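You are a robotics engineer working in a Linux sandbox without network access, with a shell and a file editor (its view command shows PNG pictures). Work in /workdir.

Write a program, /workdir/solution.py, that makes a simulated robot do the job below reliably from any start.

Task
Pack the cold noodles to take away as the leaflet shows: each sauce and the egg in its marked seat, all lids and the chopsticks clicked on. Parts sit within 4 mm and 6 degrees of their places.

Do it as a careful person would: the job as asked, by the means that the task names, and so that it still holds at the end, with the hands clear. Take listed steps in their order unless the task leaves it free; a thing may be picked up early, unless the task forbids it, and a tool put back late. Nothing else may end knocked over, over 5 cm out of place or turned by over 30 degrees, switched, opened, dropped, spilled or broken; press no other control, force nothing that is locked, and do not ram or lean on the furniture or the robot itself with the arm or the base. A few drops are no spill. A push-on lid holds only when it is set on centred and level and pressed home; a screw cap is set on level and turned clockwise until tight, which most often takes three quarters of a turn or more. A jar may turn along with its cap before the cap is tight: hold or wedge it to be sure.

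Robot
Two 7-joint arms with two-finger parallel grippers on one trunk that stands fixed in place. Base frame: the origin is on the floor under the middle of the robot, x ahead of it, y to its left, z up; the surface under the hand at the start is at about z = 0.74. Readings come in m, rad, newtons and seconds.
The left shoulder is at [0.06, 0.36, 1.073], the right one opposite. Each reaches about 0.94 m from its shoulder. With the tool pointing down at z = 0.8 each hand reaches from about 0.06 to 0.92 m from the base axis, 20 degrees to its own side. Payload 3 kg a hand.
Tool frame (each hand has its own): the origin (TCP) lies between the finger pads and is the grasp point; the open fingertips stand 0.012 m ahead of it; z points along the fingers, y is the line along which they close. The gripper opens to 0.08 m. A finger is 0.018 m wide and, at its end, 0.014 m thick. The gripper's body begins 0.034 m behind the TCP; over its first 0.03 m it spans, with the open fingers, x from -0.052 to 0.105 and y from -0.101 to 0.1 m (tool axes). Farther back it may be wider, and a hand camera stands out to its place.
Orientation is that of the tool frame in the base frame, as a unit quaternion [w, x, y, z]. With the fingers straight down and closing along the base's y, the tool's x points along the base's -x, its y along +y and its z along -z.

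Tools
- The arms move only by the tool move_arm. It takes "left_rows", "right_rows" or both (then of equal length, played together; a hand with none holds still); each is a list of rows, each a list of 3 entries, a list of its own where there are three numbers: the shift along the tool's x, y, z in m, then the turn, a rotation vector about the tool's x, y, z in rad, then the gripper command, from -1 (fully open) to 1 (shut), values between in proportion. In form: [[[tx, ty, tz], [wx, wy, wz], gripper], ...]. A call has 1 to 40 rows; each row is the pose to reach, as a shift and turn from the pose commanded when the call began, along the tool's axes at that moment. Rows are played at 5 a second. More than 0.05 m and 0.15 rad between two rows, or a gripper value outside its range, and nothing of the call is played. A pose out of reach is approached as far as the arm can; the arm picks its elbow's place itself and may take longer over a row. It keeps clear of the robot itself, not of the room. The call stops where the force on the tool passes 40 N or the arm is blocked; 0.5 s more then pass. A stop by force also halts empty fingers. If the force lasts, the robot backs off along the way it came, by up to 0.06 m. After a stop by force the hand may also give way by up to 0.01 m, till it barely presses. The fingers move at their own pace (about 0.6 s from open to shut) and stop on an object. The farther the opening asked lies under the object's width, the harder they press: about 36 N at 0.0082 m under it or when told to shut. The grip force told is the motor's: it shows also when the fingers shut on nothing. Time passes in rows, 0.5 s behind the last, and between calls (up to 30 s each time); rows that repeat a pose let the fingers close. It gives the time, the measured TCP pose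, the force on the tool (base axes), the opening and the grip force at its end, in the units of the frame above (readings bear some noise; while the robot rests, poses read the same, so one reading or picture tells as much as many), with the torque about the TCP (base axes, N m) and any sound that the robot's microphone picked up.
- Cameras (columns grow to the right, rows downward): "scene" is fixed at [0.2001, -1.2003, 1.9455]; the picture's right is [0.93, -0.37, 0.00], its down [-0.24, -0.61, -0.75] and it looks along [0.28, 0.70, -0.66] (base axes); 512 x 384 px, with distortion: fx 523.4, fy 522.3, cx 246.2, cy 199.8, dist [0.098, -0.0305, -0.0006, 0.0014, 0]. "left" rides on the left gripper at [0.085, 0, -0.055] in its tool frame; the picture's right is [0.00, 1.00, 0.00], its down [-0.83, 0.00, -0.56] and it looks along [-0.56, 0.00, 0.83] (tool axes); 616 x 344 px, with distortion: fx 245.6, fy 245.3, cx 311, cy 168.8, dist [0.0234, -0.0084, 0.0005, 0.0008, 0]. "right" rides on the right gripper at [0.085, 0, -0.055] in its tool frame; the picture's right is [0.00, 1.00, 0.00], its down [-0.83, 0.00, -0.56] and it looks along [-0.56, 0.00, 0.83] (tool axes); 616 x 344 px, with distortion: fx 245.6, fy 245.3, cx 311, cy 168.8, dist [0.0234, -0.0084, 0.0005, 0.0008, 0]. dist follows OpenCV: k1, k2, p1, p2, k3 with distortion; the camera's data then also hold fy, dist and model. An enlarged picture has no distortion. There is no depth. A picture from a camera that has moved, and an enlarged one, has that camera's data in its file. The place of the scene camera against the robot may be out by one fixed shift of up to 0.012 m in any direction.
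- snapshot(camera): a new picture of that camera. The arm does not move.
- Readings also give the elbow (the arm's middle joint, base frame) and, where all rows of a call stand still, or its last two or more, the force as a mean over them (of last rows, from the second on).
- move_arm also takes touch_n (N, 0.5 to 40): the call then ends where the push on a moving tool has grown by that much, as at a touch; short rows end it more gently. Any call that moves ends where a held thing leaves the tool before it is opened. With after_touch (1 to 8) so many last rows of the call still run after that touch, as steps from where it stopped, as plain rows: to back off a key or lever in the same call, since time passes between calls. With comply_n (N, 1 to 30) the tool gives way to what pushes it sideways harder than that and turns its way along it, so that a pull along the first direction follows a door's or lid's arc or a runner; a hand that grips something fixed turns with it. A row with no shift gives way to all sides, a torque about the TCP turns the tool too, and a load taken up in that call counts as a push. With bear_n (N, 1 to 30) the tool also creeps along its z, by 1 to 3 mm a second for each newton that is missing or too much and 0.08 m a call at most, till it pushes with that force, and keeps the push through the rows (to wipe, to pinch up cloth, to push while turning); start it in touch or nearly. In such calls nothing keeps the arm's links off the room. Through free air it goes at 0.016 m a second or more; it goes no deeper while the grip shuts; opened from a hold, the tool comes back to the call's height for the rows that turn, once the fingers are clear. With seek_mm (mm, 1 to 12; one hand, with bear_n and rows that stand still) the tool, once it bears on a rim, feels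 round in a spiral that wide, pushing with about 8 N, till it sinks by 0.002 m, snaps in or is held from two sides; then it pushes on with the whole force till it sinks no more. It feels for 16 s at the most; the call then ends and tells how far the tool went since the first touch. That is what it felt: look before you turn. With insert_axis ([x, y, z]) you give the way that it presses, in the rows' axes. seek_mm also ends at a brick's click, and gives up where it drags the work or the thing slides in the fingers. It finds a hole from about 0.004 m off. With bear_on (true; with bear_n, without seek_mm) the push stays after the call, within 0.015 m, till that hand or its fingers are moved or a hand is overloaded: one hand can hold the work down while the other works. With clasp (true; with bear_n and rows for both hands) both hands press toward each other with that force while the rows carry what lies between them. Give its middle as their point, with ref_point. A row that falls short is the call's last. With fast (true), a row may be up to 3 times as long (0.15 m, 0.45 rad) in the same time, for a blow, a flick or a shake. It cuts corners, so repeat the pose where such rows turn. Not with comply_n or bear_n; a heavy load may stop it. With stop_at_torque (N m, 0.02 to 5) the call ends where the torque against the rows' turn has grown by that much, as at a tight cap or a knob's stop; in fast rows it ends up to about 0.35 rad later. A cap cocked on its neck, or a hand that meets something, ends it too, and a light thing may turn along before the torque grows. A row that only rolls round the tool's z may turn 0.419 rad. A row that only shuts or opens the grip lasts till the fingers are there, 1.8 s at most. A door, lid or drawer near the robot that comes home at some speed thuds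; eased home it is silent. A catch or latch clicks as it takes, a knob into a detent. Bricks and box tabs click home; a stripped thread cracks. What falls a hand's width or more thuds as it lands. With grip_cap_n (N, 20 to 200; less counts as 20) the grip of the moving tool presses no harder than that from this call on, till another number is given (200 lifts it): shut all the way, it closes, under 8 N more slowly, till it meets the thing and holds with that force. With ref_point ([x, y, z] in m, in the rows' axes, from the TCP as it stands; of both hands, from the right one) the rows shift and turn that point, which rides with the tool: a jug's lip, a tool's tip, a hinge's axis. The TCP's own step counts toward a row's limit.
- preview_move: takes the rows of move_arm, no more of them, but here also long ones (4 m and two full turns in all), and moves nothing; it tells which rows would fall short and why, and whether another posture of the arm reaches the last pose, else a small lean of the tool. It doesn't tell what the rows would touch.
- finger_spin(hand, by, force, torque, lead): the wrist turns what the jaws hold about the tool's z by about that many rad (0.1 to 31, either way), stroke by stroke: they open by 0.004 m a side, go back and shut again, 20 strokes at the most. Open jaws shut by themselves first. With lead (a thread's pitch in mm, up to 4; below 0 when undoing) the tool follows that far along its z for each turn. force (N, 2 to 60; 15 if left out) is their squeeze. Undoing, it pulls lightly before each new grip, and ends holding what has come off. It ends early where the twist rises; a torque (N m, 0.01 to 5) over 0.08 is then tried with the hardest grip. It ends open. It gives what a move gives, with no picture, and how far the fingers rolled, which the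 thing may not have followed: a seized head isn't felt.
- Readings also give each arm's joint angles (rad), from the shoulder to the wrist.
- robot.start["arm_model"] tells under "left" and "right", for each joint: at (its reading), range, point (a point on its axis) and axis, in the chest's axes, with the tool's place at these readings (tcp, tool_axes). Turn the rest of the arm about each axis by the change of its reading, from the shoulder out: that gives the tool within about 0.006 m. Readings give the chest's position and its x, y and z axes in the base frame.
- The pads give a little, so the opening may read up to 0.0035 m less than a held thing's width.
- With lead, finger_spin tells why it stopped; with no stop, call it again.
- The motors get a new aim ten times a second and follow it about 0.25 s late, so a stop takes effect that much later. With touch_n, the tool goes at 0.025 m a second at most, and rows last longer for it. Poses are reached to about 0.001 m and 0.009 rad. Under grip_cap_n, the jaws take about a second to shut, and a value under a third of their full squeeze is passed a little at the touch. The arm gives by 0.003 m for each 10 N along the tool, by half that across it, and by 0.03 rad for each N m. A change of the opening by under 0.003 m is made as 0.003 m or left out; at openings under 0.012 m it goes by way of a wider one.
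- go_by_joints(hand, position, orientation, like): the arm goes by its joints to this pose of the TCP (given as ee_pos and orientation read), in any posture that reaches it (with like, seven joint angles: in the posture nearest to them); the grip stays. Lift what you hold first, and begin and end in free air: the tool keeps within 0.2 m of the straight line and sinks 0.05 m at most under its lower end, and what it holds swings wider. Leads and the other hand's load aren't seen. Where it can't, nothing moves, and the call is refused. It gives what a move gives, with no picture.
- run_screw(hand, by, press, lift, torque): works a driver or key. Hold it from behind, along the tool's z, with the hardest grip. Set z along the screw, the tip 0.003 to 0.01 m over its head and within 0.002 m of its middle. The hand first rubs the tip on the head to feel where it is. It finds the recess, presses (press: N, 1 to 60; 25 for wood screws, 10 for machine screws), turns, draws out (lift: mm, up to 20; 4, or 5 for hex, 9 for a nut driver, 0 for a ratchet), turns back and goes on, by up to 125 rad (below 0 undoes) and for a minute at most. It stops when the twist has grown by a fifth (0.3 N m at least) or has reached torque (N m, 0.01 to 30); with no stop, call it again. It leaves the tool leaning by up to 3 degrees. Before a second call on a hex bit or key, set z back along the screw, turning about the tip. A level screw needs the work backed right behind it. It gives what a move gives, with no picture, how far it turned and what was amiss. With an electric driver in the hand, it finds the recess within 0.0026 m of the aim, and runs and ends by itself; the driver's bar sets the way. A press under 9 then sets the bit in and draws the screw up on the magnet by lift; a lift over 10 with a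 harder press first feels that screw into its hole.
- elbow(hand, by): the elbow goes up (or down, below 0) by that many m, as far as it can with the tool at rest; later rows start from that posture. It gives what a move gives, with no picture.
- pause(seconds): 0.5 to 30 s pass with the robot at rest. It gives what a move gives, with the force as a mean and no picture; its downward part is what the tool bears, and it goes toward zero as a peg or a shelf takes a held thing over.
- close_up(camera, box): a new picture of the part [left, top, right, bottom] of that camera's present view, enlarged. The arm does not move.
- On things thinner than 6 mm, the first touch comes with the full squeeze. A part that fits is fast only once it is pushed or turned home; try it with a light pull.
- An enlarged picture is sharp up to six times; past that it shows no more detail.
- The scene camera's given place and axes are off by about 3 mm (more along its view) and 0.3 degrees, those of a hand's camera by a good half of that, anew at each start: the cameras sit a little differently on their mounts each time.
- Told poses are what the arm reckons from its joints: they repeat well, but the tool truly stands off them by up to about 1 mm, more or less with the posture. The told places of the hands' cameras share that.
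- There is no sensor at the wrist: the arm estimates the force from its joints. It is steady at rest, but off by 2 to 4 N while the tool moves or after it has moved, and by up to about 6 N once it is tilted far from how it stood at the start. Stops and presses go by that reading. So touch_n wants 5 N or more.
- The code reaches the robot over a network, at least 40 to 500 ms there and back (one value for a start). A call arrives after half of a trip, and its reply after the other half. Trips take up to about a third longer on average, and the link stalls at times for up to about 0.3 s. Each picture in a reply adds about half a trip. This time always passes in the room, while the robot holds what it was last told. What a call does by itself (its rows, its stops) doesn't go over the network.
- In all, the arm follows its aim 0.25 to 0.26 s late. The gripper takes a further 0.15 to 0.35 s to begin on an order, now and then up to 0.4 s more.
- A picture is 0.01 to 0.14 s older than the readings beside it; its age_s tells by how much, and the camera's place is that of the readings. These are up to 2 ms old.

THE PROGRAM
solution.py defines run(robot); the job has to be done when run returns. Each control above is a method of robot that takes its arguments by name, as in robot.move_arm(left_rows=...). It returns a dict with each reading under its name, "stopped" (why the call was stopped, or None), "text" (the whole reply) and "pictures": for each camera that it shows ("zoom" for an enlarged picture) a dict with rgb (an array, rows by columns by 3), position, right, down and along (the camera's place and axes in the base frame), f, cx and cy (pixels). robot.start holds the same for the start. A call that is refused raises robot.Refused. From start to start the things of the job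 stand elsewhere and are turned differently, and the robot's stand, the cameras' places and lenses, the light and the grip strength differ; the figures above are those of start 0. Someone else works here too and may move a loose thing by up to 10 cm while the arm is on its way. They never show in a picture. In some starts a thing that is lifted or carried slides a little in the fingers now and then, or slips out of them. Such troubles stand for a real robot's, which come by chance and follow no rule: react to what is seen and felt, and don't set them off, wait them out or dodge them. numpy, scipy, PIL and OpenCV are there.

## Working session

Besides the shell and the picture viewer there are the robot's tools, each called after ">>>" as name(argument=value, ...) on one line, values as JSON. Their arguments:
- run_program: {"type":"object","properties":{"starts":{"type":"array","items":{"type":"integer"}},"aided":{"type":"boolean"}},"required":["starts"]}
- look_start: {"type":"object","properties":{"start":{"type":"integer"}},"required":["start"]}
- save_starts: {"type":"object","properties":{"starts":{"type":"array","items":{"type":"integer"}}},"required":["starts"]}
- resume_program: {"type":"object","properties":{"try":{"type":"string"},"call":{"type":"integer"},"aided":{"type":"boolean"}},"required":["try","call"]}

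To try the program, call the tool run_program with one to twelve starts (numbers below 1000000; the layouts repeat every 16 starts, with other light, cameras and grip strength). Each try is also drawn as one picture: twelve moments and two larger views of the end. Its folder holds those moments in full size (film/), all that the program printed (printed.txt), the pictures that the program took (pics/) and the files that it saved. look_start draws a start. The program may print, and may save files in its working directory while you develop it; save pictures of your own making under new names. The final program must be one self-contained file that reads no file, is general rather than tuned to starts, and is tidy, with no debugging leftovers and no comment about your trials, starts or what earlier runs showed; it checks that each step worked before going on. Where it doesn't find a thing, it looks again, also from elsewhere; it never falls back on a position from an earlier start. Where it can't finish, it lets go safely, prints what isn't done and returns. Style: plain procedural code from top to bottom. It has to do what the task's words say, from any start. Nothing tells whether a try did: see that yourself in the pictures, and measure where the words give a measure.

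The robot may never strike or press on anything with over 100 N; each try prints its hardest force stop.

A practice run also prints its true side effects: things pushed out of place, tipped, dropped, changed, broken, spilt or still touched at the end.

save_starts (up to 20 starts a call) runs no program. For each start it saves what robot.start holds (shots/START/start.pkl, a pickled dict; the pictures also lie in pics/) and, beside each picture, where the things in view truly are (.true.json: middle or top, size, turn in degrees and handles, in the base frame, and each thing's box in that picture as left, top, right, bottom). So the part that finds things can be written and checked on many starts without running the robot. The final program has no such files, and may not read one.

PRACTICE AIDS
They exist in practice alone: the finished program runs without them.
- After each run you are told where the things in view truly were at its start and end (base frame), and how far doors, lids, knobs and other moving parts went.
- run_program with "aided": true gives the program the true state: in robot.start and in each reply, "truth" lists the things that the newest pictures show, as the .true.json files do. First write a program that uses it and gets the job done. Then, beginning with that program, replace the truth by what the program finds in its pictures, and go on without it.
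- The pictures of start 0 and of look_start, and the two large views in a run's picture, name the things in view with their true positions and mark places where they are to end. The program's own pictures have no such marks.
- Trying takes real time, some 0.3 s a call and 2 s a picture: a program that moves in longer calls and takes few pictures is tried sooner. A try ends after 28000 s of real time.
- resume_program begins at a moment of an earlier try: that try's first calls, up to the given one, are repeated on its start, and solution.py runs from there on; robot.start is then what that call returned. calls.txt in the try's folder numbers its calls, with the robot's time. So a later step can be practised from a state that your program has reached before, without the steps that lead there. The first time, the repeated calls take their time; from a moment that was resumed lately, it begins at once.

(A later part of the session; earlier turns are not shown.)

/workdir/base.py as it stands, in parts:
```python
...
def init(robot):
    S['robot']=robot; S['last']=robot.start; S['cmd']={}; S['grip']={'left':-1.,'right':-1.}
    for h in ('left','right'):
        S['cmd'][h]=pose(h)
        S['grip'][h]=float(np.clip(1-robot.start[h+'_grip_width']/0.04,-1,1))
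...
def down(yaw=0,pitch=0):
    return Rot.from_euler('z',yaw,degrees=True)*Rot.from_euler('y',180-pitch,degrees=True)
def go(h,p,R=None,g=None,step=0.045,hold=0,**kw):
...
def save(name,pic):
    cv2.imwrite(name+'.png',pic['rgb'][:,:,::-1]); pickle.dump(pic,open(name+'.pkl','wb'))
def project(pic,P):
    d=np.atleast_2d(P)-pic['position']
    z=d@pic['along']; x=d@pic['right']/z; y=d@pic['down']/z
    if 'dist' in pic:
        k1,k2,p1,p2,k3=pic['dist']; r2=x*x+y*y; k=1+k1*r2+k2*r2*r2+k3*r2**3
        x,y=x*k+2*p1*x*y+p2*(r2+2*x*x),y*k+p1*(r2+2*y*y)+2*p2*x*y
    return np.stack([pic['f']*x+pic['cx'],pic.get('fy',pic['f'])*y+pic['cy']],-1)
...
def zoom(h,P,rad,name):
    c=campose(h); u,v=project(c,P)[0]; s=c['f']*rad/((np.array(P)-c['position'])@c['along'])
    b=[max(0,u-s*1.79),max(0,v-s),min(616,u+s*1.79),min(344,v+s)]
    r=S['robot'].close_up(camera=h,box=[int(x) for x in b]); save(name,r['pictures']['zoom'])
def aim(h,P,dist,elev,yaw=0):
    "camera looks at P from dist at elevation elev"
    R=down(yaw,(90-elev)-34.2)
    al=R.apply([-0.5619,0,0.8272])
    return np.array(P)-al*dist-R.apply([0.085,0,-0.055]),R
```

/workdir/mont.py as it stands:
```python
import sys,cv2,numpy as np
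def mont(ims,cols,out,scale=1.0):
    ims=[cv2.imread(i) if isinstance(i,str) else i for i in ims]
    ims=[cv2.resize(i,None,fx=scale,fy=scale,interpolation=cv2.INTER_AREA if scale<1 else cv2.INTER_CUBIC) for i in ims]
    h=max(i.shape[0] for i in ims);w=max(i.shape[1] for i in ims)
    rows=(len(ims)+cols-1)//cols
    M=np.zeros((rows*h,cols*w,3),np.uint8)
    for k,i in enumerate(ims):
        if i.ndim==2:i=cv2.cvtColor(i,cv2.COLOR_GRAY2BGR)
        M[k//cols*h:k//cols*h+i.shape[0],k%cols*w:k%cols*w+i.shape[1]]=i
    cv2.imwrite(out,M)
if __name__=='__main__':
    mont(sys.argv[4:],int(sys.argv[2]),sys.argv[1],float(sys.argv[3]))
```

View /workdir/v/a.png

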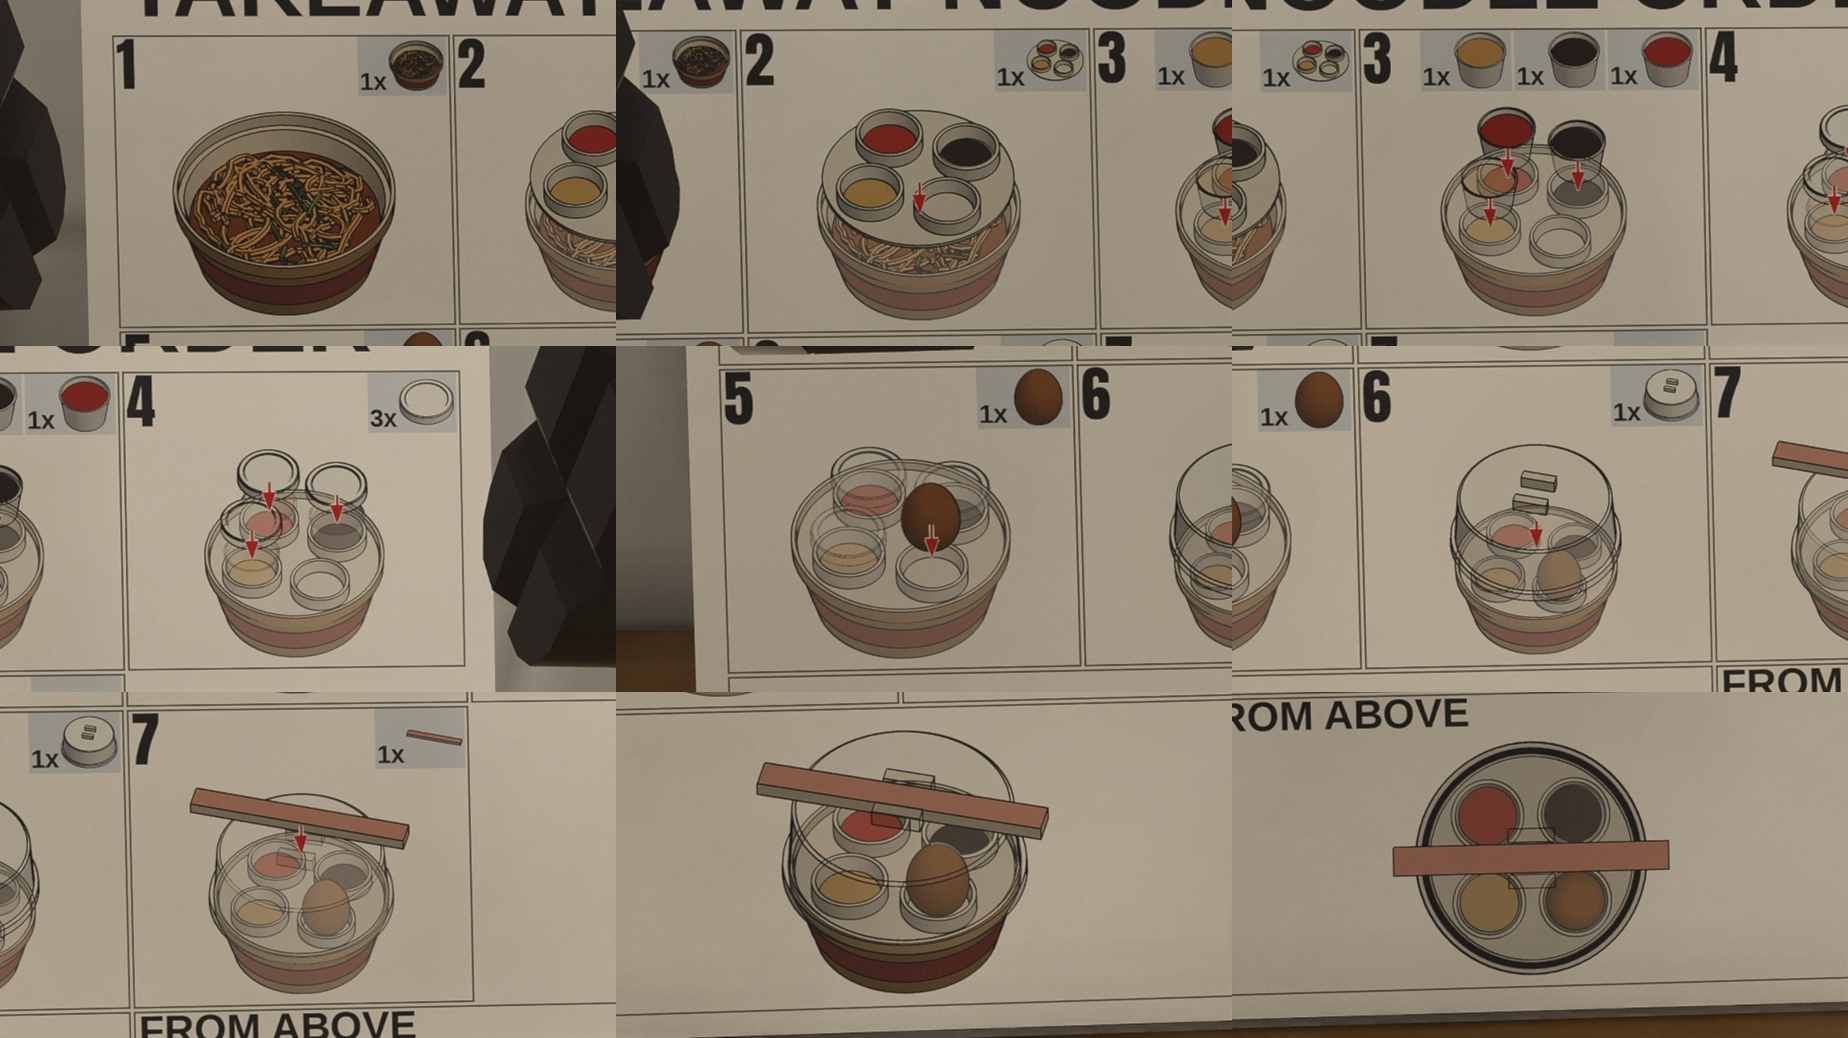

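View /workdir/v/b.png

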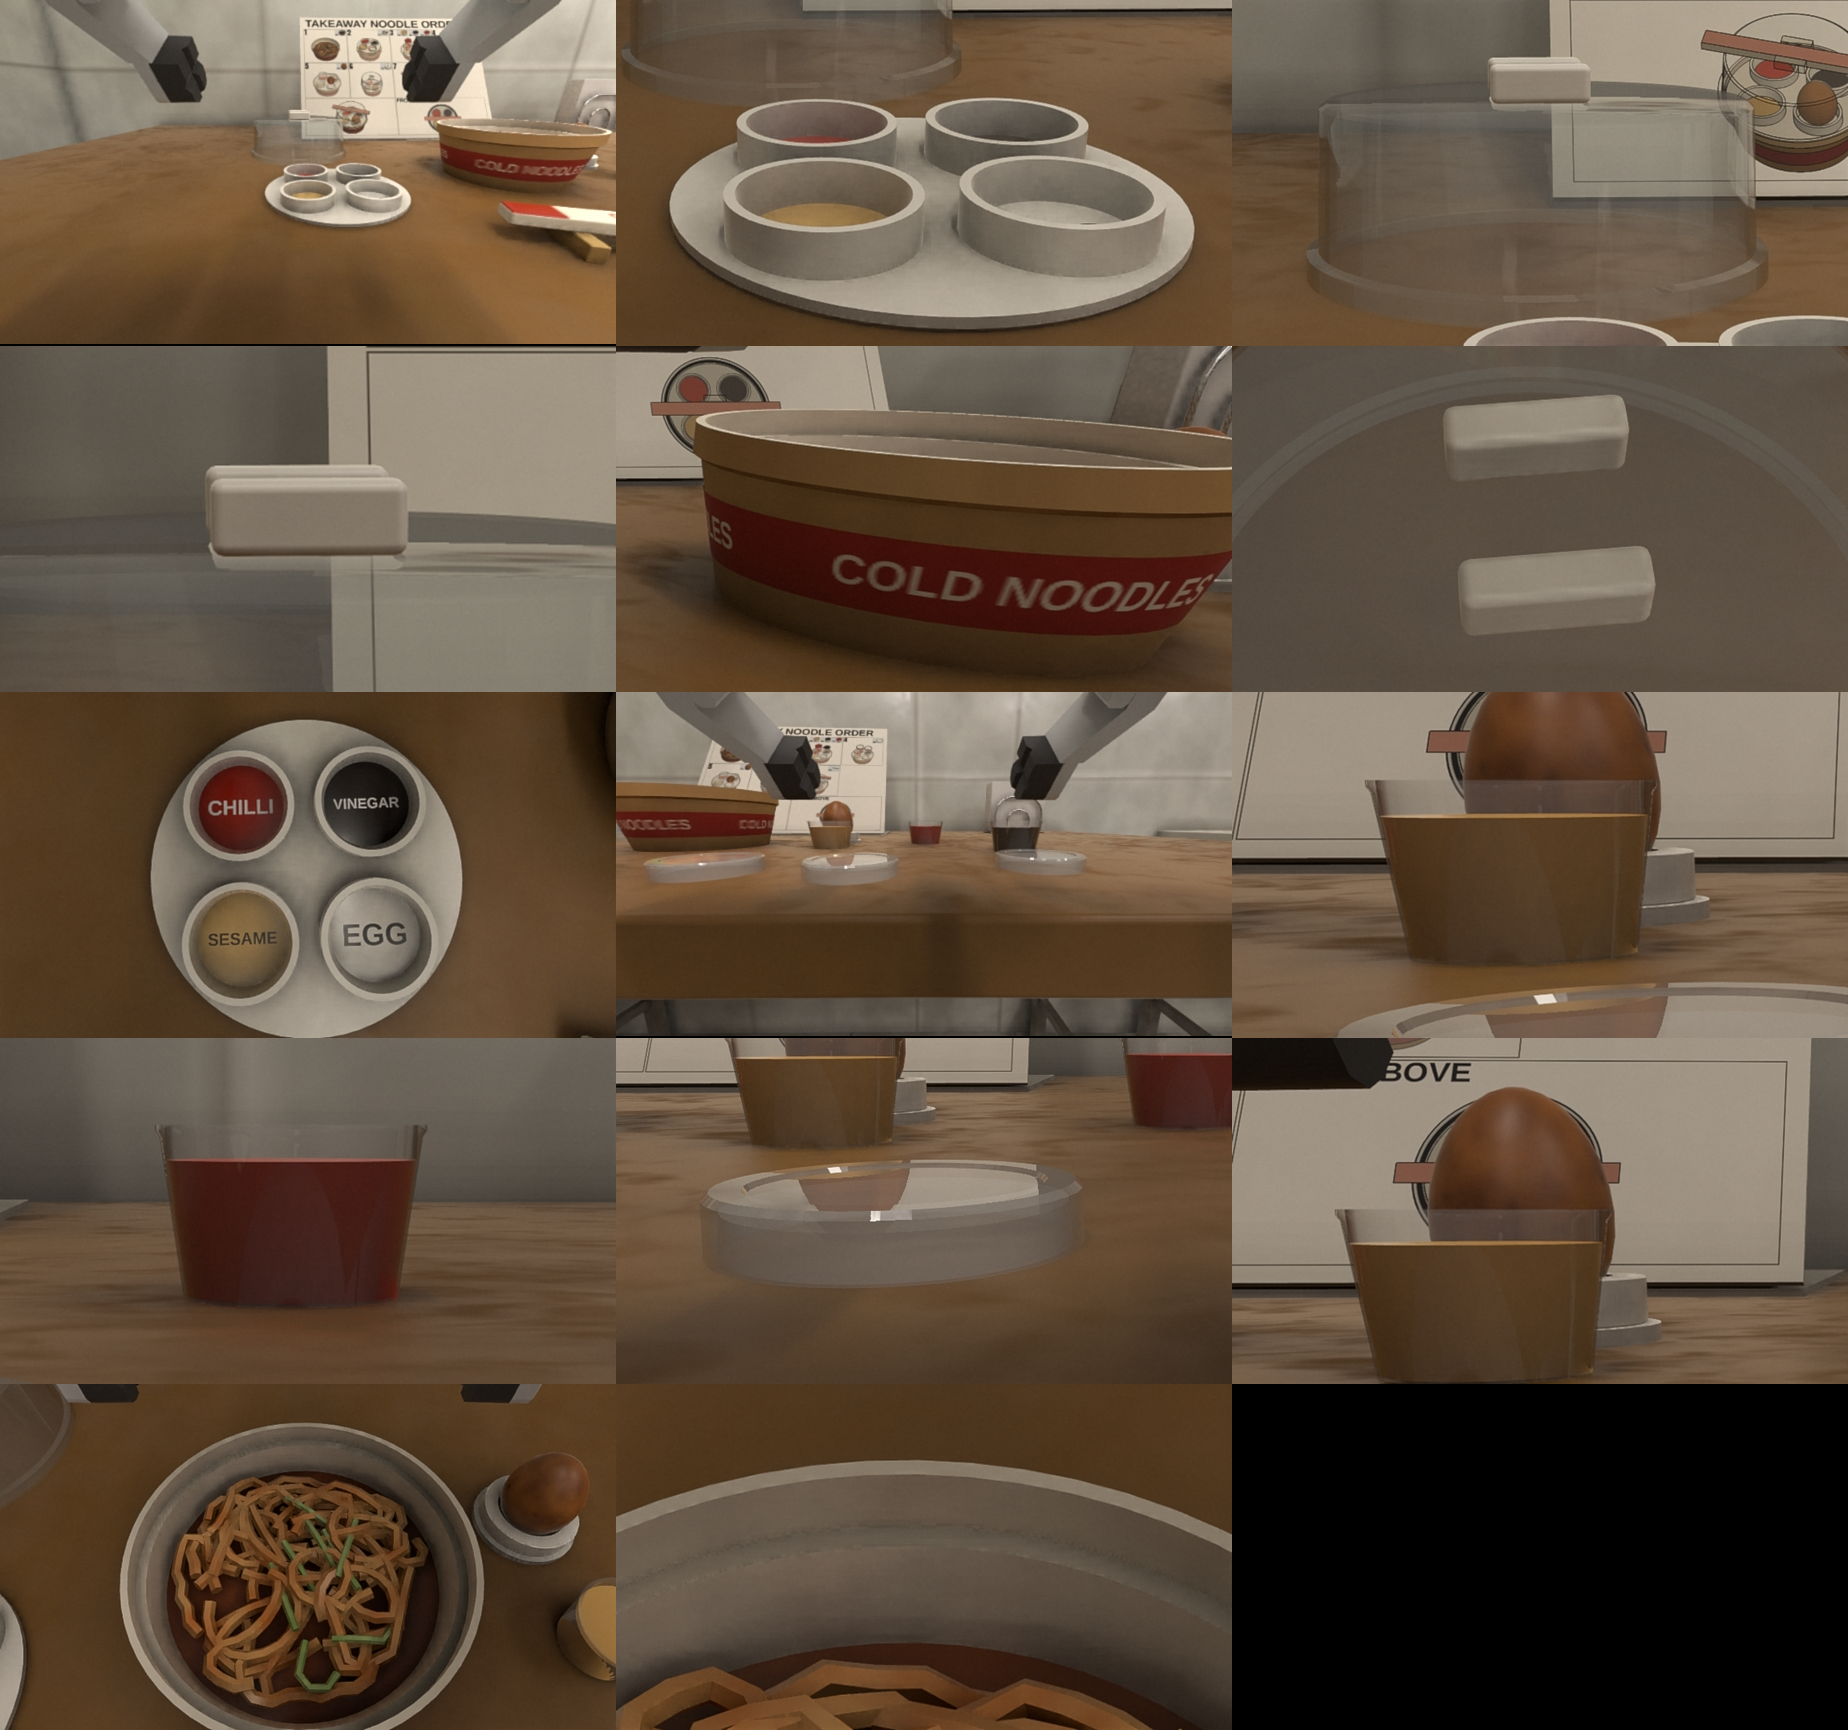

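```bash
cd /workdir; cat > explore1.py <<'E'
def run(robot):
    init(robot)
    go('right',[0.6,-0.1,0.95],down(0,0),g=-0.3)
    go('left',[0.6,0.3,1.05],down(-90,0))
    p,R=aim('left',[0.6,-0.1,0.97],0.42,0,-90)
    r=go('left',p,R); print(r['text'])
    zoom('left',[0.6,-0.1,1.02],0.10,'h0')
    zoom('left',[0.6,-0.1,0.97],0.04,'h1')
    go('right',[0.6,-0.1,0.95],down(-90,0))
    zoom('left',[0.6,-0.1,1.02],0.10,'h2')
    zoom('left',[0.6,-0.1,0.97],0.04,'h3')
    r=go('right',[0.6,-0.1,0.95],down(-90,0),g=1,hold=4); print(r['text'])
    zoom('left',[0.6,-0.1,0.97],0.04,'h4')
    r=go('right',[0.6,-0.1,0.95],down(0,0),g=1,hold=4)
    zoom('left',[0.6,-0.1,0.97],0.04,'h5')
    go('left',[0.6,0.3,1.05],down(-90,0))
    go('right',[0.6,-0.1,0.95],down(-90,0),g=-0.3)
    r=go('right',[0.6,-0.1,0.95],down(-170,0)); print(r['text'])
    r=go('right',[0.7,-0.1,0.95],down(-170,-25)); print(r['text'])
    r=robot.snapshot(camera='right'); save('r0',r['pictures']['right'])
    r=go('right',[0.79,0.06,0.87],down(-150,-25)); print(r['text'])
    r=robot.snapshot(camera='right'); save('r1',r['pictures']['right'])
    r=go('right',[0.81,0.1,0.87],down(-135,-30)); print(r['text'])
    r=go('right',[0.81,0.1,0.87],down(-120,-30)); print(r['text'])
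    r=robot.preview_move(right_rows=[[[0,0,0.1],[0,0,0],-1]]); print(r)
E
cat base.py explore1.py > solution.py
```

```text
(no output)
```

>>> run_program(starts=[0], aided=true)

```text
start 0: the program ran to its end; ended at 29 s after 22 calls; force stops 0; side effects: none; picture: runs/005_start0/film.png
truly, at the start (base frame, m): takeaway bowl middle [0.752, 0.051, 0.771], turned -103.0 degrees; sauce insert middle [0.695, 0.259, 0.748], turned -88.0 degrees; chilli oil cup middle [0.787, -0.208, 0.755], turned -102.0 degrees; vinegar cup middle [0.694, -0.293, 0.755], turned -62.0 degrees; sesame paste cup middle [0.729, -0.102, 0.755], turned -100.0 degrees; tea egg middle [0.804, -0.086, 0.771], turned -90.0 degrees; cup lid middle [0.595, -0.081, 0.744], turned -89.0 degrees; cup lid middle [0.59, -0.163, 0.744], turned -81.0 degrees; cup lid middle [0.611, -0.277, 0.744], turned -118.0 degrees; dome lid middle [0.872, 0.302, 0.775], turned -85.0 degrees; chopstick pack middle [0.593, 0.057, 0.757], turned -105.0 degrees; chopstick rest middle [0.592, 0.052, 0.746], turned -105.0 degrees; egg stand middle [0.804, -0.086, 0.747], turned -90.0 degrees
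truly, at the end (base frame, m): takeaway bowl middle [0.752, 0.051, 0.771], turned -103.0 degrees; sauce insert middle [0.695, 0.259, 0.748], turned -88.0 degrees; chilli oil cup middle [0.787, -0.208, 0.755], turned -102.0 degrees; vinegar cup middle [0.694, -0.293, 0.755], turned -62.0 degrees; sesame paste cup middle [0.729, -0.102, 0.755], turned -100.0 degrees; tea egg middle [0.804, -0.086, 0.771], turned -90.0 degrees; cup lid middle [0.595, -0.081, 0.744], turned -89.0 degrees; cup lid middle [0.59, -0.163, 0.744], turned -81.0 degrees; cup lid middle [0.611, -0.277, 0.744], turned -118.0 degrees; dome lid middle [0.872, 0.302, 0.775], turned -85.0 degrees; chopstick pack middle [0.593, 0.057, 0.757], turned -105.0 degrees; chopstick rest middle [0.592, 0.052, 0.746], turned -105.0 degrees; egg stand middle [0.804, -0.086, 0.747], turned -90.0 degrees
left_elbow: [0.1449, 0.351, 1.3877]
right_ee_pos: [0.5525, 0.103, 0.8189]
right_orientation: [-0.196, 0.692, 0.694, -0.019]
right_contact_force: [-0.9, 0.2, -0.5]
right_moment: [0.01, -0.09, -0.02]
right_grip_width: 0.0515
right_finger_force: 0.0
right_joint angles: [1.513, 1.384, -1.314, 1.518, 1.625, 1.628, 1.59]
right_elbow: [0.1579, -0.0512, 1.111]
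right joints allow a turn about the tool's z of: [0.349, -5.236]
chest position: [-0.0002, -0.0, 1.0729]
chest axes: [[1.0, 0.0, 0.0001], [0.0, 1.0, -0.0001], [-0.0001, 0.0001, 1.0]]
{'stopped': None, 'text': 'every row is in reach', 'every row is in reach': '', 'truth': [{'name': 'takeaway bowl', 'centre': [0.752, 0.051, 0.771], 'size': [0.152, 0.152, 0.062], 'yaw': -103.0, 'tilt': 0, 'foot_top_z': [0.74, 0.802]}, {'name': 'sauce insert', 'centre': [0.695, 0.259, 0.748], 'size': [0.144, 0.144, 0.016], 'yaw': -88.0, 'tilt': 0, 'foot_top_z': [0.74, 0.756]}, {'name': 'chilli oil cup', 'centre': [0.787, -0.208, 0.755], 'size': [0.047, 0.047, 0.03], 'yaw': -102.0, 'tilt': 0, 'foot_top_z': [0.74, 0.77]}, {'name': 'vinegar cup', 'centre': [0.694, -0.293, 0.755], 'size': [0.047, 0.047, 0.03], 'yaw': -62.0, 'tilt': 0, 'foot_top_z': [0.74, 0.77]}, {'name': 'sesame paste cup', 'centre': [0.729, -0.102, 0.755], 'size': [0.047, 0.047, 0.03], 'yaw': -100.0, 'tilt': 0, 'foot_top_z': [0.74, 0.77]}, {'name': 'tea egg', 'centre': [0.804, -0.086, 0.771], 'size': [0.041, 0.041, 0.054], 'yaw': -90.0, 'tilt': 0, 'foot_top_z': [0.744, 0.798]}, {'name': 'cup lid', 'centre': [0.595, -0.081, 0.744], 'size': [0.052, 0.052, 0.009], 'yaw': -89.0, 'tilt': 0, 'foot_top_z': [0.74, 0.749]}, {'name': 'cup lid', 'centre': [0.59, -0.163, 0.744], 'size': [0.052, 0.052, 0.009], 'yaw': -81.0, 'tilt': 0, 'foot_top_z': [0.74, 0.749]}, {'name': 'cup lid', 'centre': [0.611, -0.277, 0.744], 'size': [0.052, 0.052, 0.009], 'yaw': -118.0, 'tilt': 0, 'foot_top_z': [0.74, 0.749]}, {'name': 'dome lid', 'centre': [0.872, 0.302, 0.775], 'size': [0.161, 0.161, 0.07], 'yaw': -85.0, 'tilt': 0, 'foot_top_z': [0.74, 0.81]}, {'name': 'chopstick pack', 'centre': [0.593, 0.057, 0.757], 'size': [0.19, 0.02, 0.01], 'yaw': -105.0,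 'tilt': 0, 'foot_top_z': [0.752, 0.762]}, {'name': 'chopstick rest', 'centre': [0.592, 0.052, 0.746], 'size': [0.13, 0.05, 0.012], 'yaw': -105.0, 'tilt': 0, 'foot_top_z': [0.74, 0.752]}, {'name': 'egg stand', 'centre': [0.804, -0.086, 0.747], 'size': [0.06, 0.06, 0.015], 'yaw': -90.0, 'tilt': 0, 'foot_top_z': [0.74, 0.755]}], 'pictures': {}}
```

```bash
cd /workdir/runs/005_start0; grep -E "stop|right_ee|right_joint|right_ori|short|reach|turn about" printed.txt | cut -c1-250; python3 - <<'E'
import sys; sys.path.insert(0,'/workdir')
from mont import *
mont([cv2.imread(n+'.png')[::-1,::-1] for n in 'h0 h1 h2 h3 h4 h5 r0 r1'.split()],2,'/workdir/v/b.png',1.3)
E
```

```text
right_ee_pos: [0.5998, -0.1004, 0.9504]
right_orientation: [0.001, 0.0, 1.0, 0.0]
right_joint angles: [0.246, 0.298, 0.211, 2.009, -0.084, 0.841, 0.504]
left joints allow a turn about the tool's z of: [1.396, -4.189]
right_ee_pos: [0.6002, -0.1006, 0.95]
right_orientation: [0.001, 0.706, 0.708, 0.001]
right_joint angles: [0.436, 0.293, 0.012, 2.009, -0.005, 0.838, 2.019]
right joints allow a turn about the tool's z of: [0.0, -6.283]
right_ee_pos: [0.6004, -0.0996, 0.9499]
right_orientation: [0.0, 0.926, 0.377, 0.001]
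right_joint angles: [1.604, 1.571, -1.749, 1.897, 1.513, 1.738, 2.07]
right hand out of reach, approached as far as the arm can: row 7 (row 7: joint 7 at its end (1 is at the shoulder); short by 0.0 m and 0.175 rad)
right joints allow a turn about the tool's z of: [0.0, -5.76]
right_ee_pos: [0.6059, -0.0942, 0.9489]
right_orientation: [-0.006, 0.924, 0.381, 0.016]
right_joint angles: [1.604, 1.567, -1.742, 1.897, 1.541, 1.714, 2.066]
right hand out of reach, approached as far as the arm can: row 1 (row 1: joint 7 at its end (1 is at the shoulder); short by 0.017 m and 0.07 rad)
right joints allow a turn about the tool's z of: [0.0, -5.76]
right_ee_pos: [0.5605, 0.0599, 0.83]
right_orientation: [-0.07, 0.851, 0.52, -0.01]
right_joint angles: [1.665, 1.435, -1.407, 1.698, 1.564, 1.485, 2.018]
right joints allow a turn about the tool's z of: [0.0, -5.585]
right_ee_pos: [0.5523, 0.1023, 0.8191]
right_orientation: [-0.145, 0.779, 0.611, 0.002]
right_joint angles: [1.609, 1.4, -1.34, 1.611, 1.642, 1.51, 1.815]
right joints allow a turn about the tool's z of: [0.175, -5.411]
right_ee_pos: [0.5525, 0.103, 0.8189]
right_orientation: [-0.196, 0.692, 0.694, -0.019]
right_joint angles: [1.513, 1.384, -1.314, 1.518, 1.625, 1.628, 1.59]
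right joints allow a turn about the tool's z of: [0.349, -5.236]
{'stopped': None, 'text': 'every row is in reach', 'every row is in reach': '', 'truth': [{'name': 'takeaway bowl', 'centre': [0.752, 0.051, 0.771], 'size': [0.152, 0.152, 0.062], 'yaw': -103.0, 'tilt': 0, 'foot_top_z': [0.74, 0.802]}, {'name': 'sauc
```

View /workdir/v/b.png

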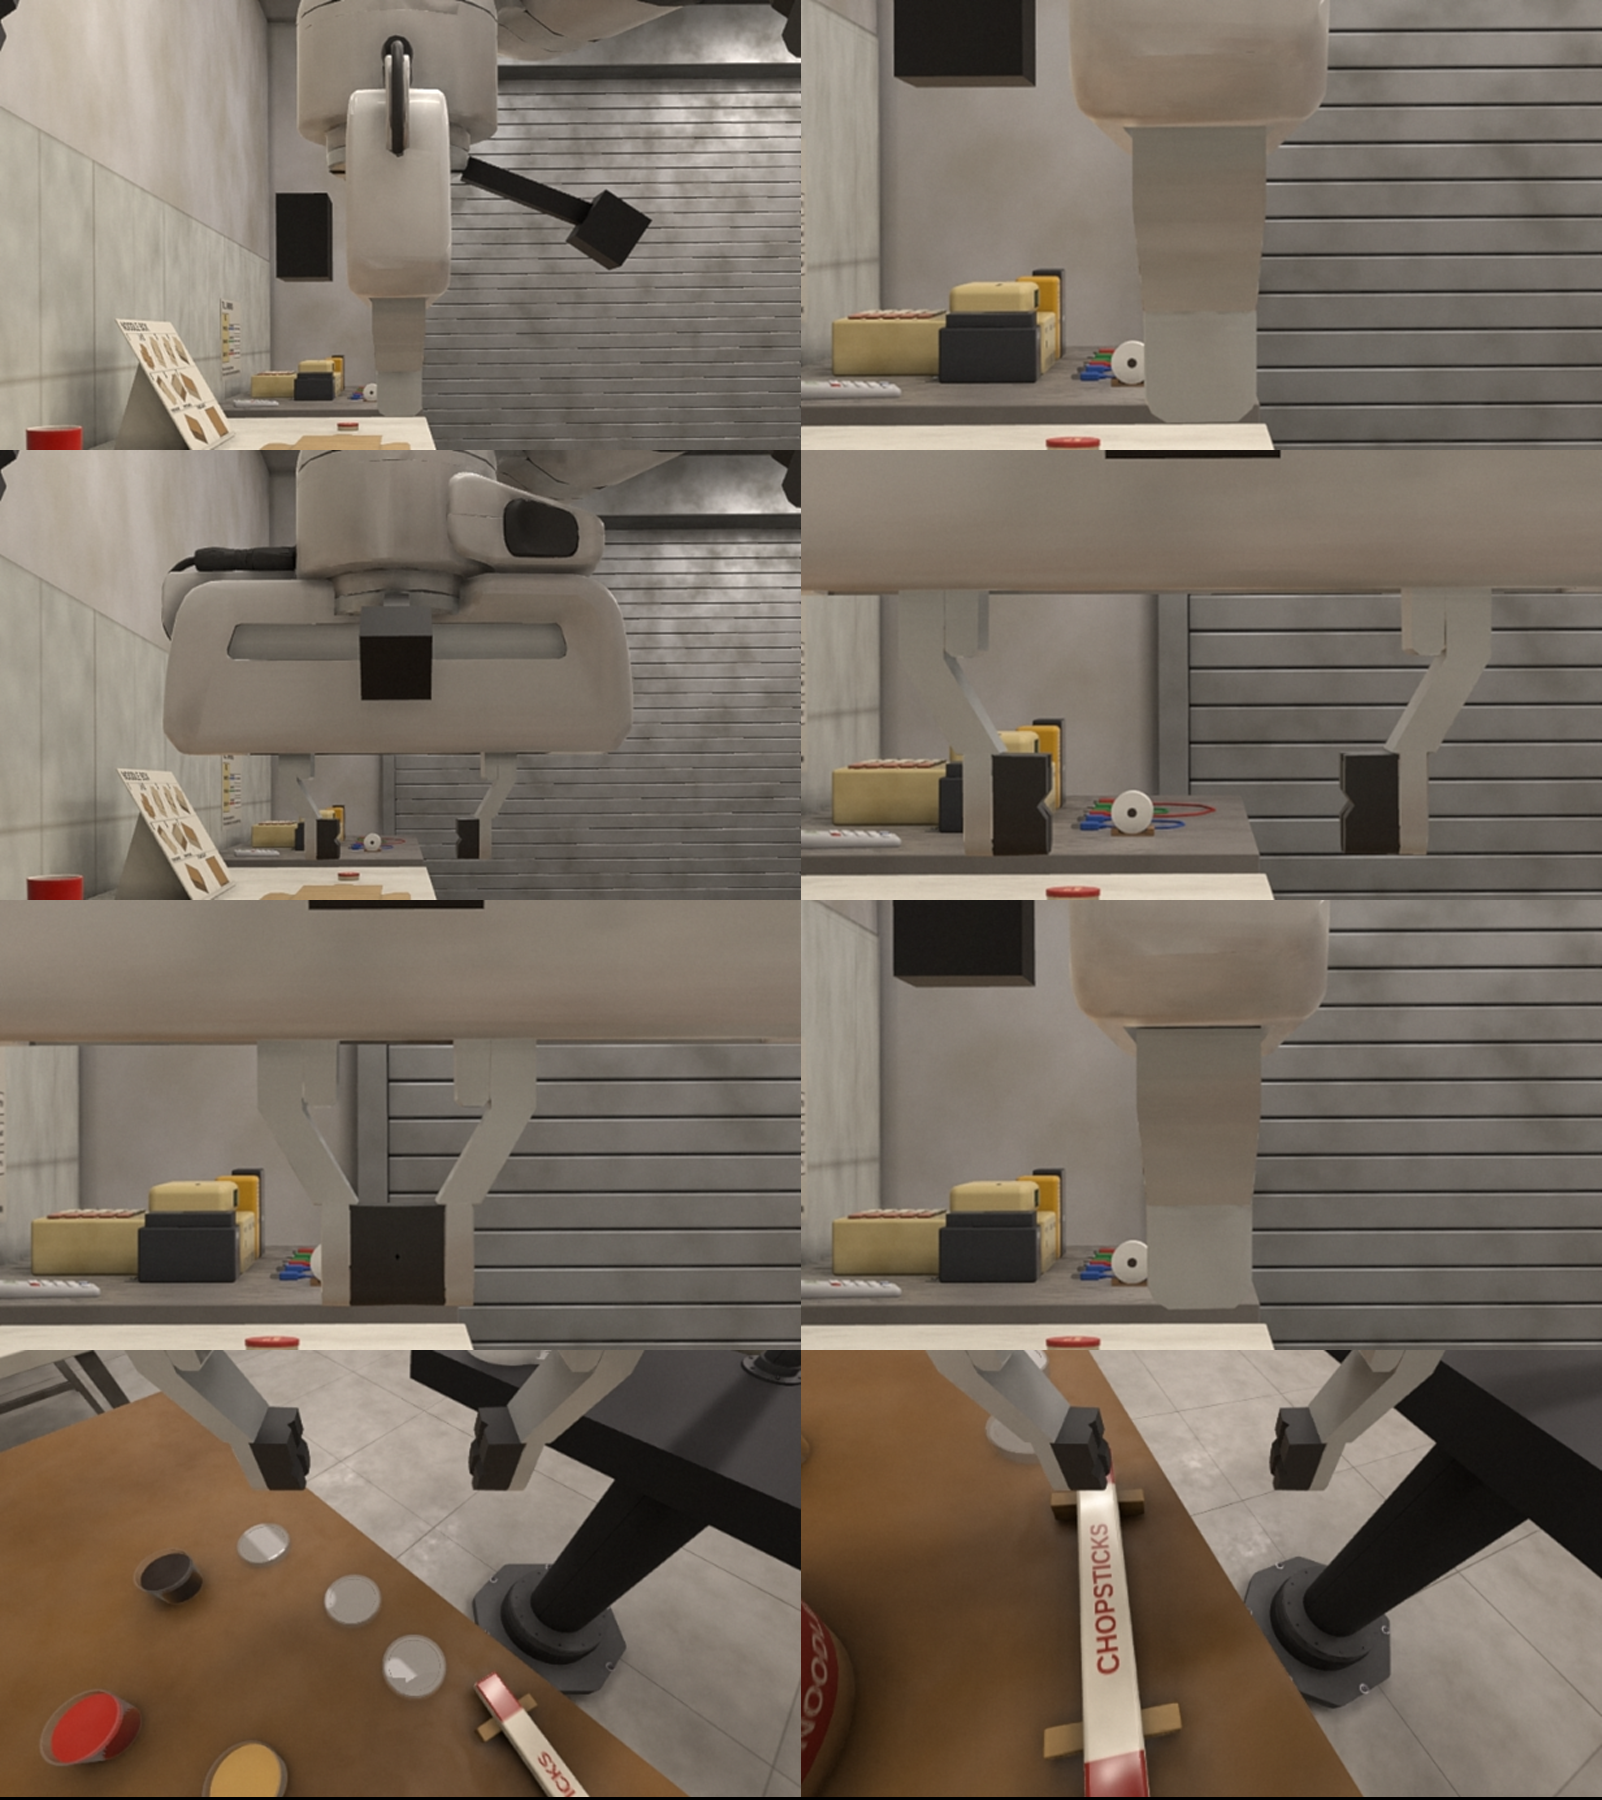

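```bash
cd /workdir; cat > meas.py <<'E'
import pickle,numpy as np,cv2,sys
from base import project
def load(n): return pickle.load(open(n+'.pkl','rb'))
def rect(pic,c,z,half,res):
    g=np.arange(-half,half+1e-9,res); X,Y=np.meshgrid(c[0]-g,c[1]-g,indexing='ij')
    uv=project(pic,np.stack([X.ravel(),Y.ravel(),np.full(X.size,z)],-1)).astype(np.float32).reshape(len(g),len(g),2)
    return cv2.remap(pic['rgb'][:,:,::-1].copy(),uv[...,0],uv[...,1],cv2.INTER_CUBIC)
def side(pic,c,half,zlo,zhi,res):
    d=np.array(c)-pic['position'][:2]; d/=np.linalg.norm(d); t=np.array([d[1],-d[0]])
    g=np.arange(-half,half+1e-9,res); zz=np.arange(zhi,zlo-1e-9,-res); Z,G=np.meshgrid(zz,g,indexing='ij')
    P=np.stack([c[0]+G*t[0],c[1]+G*t[1],Z],-1).reshape(-1,3)
    uv=project(pic,P).astype(np.float32).reshape(len(zz),len(g),2)
    return cv2.remap(pic['rgb'][:,:,::-1].copy(),uv[...,0],uv[...,1],cv2.INTER_CUBIC)
if __name__=='__main__':
    from mont import mont
    R='runs/004_start0/'
    g=lambda a:(255*(a/255.)**0.7).astype(np.uint8)
    mont([g(rect(load(R+'instop'),(0.695,0.259),0.756,0.08,0.0002)),g(rect(load(R+'bowltop'),(0.752,0.051),0.802,0.08,0.0002)),
      g(side(load(R+'cupside2'),(0.787,-0.208),0.04,0.73,0.78,0.0001)),g(side(load(R+'eggside'),(0.804,-0.086),0.04,0.73,0.81,0.0001))],2,'v/a.png')
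    mont([g(side(load(R+'domeside'),(0.872,0.302),0.09,0.73,0.82,0.0001)),g(side(load(R+'lidside'),(0.59,-0.163),0.035,0.73,0.76,0.00005))],1,'v/b.png')
E
python3 meas.py
```

```text
(no output)
```

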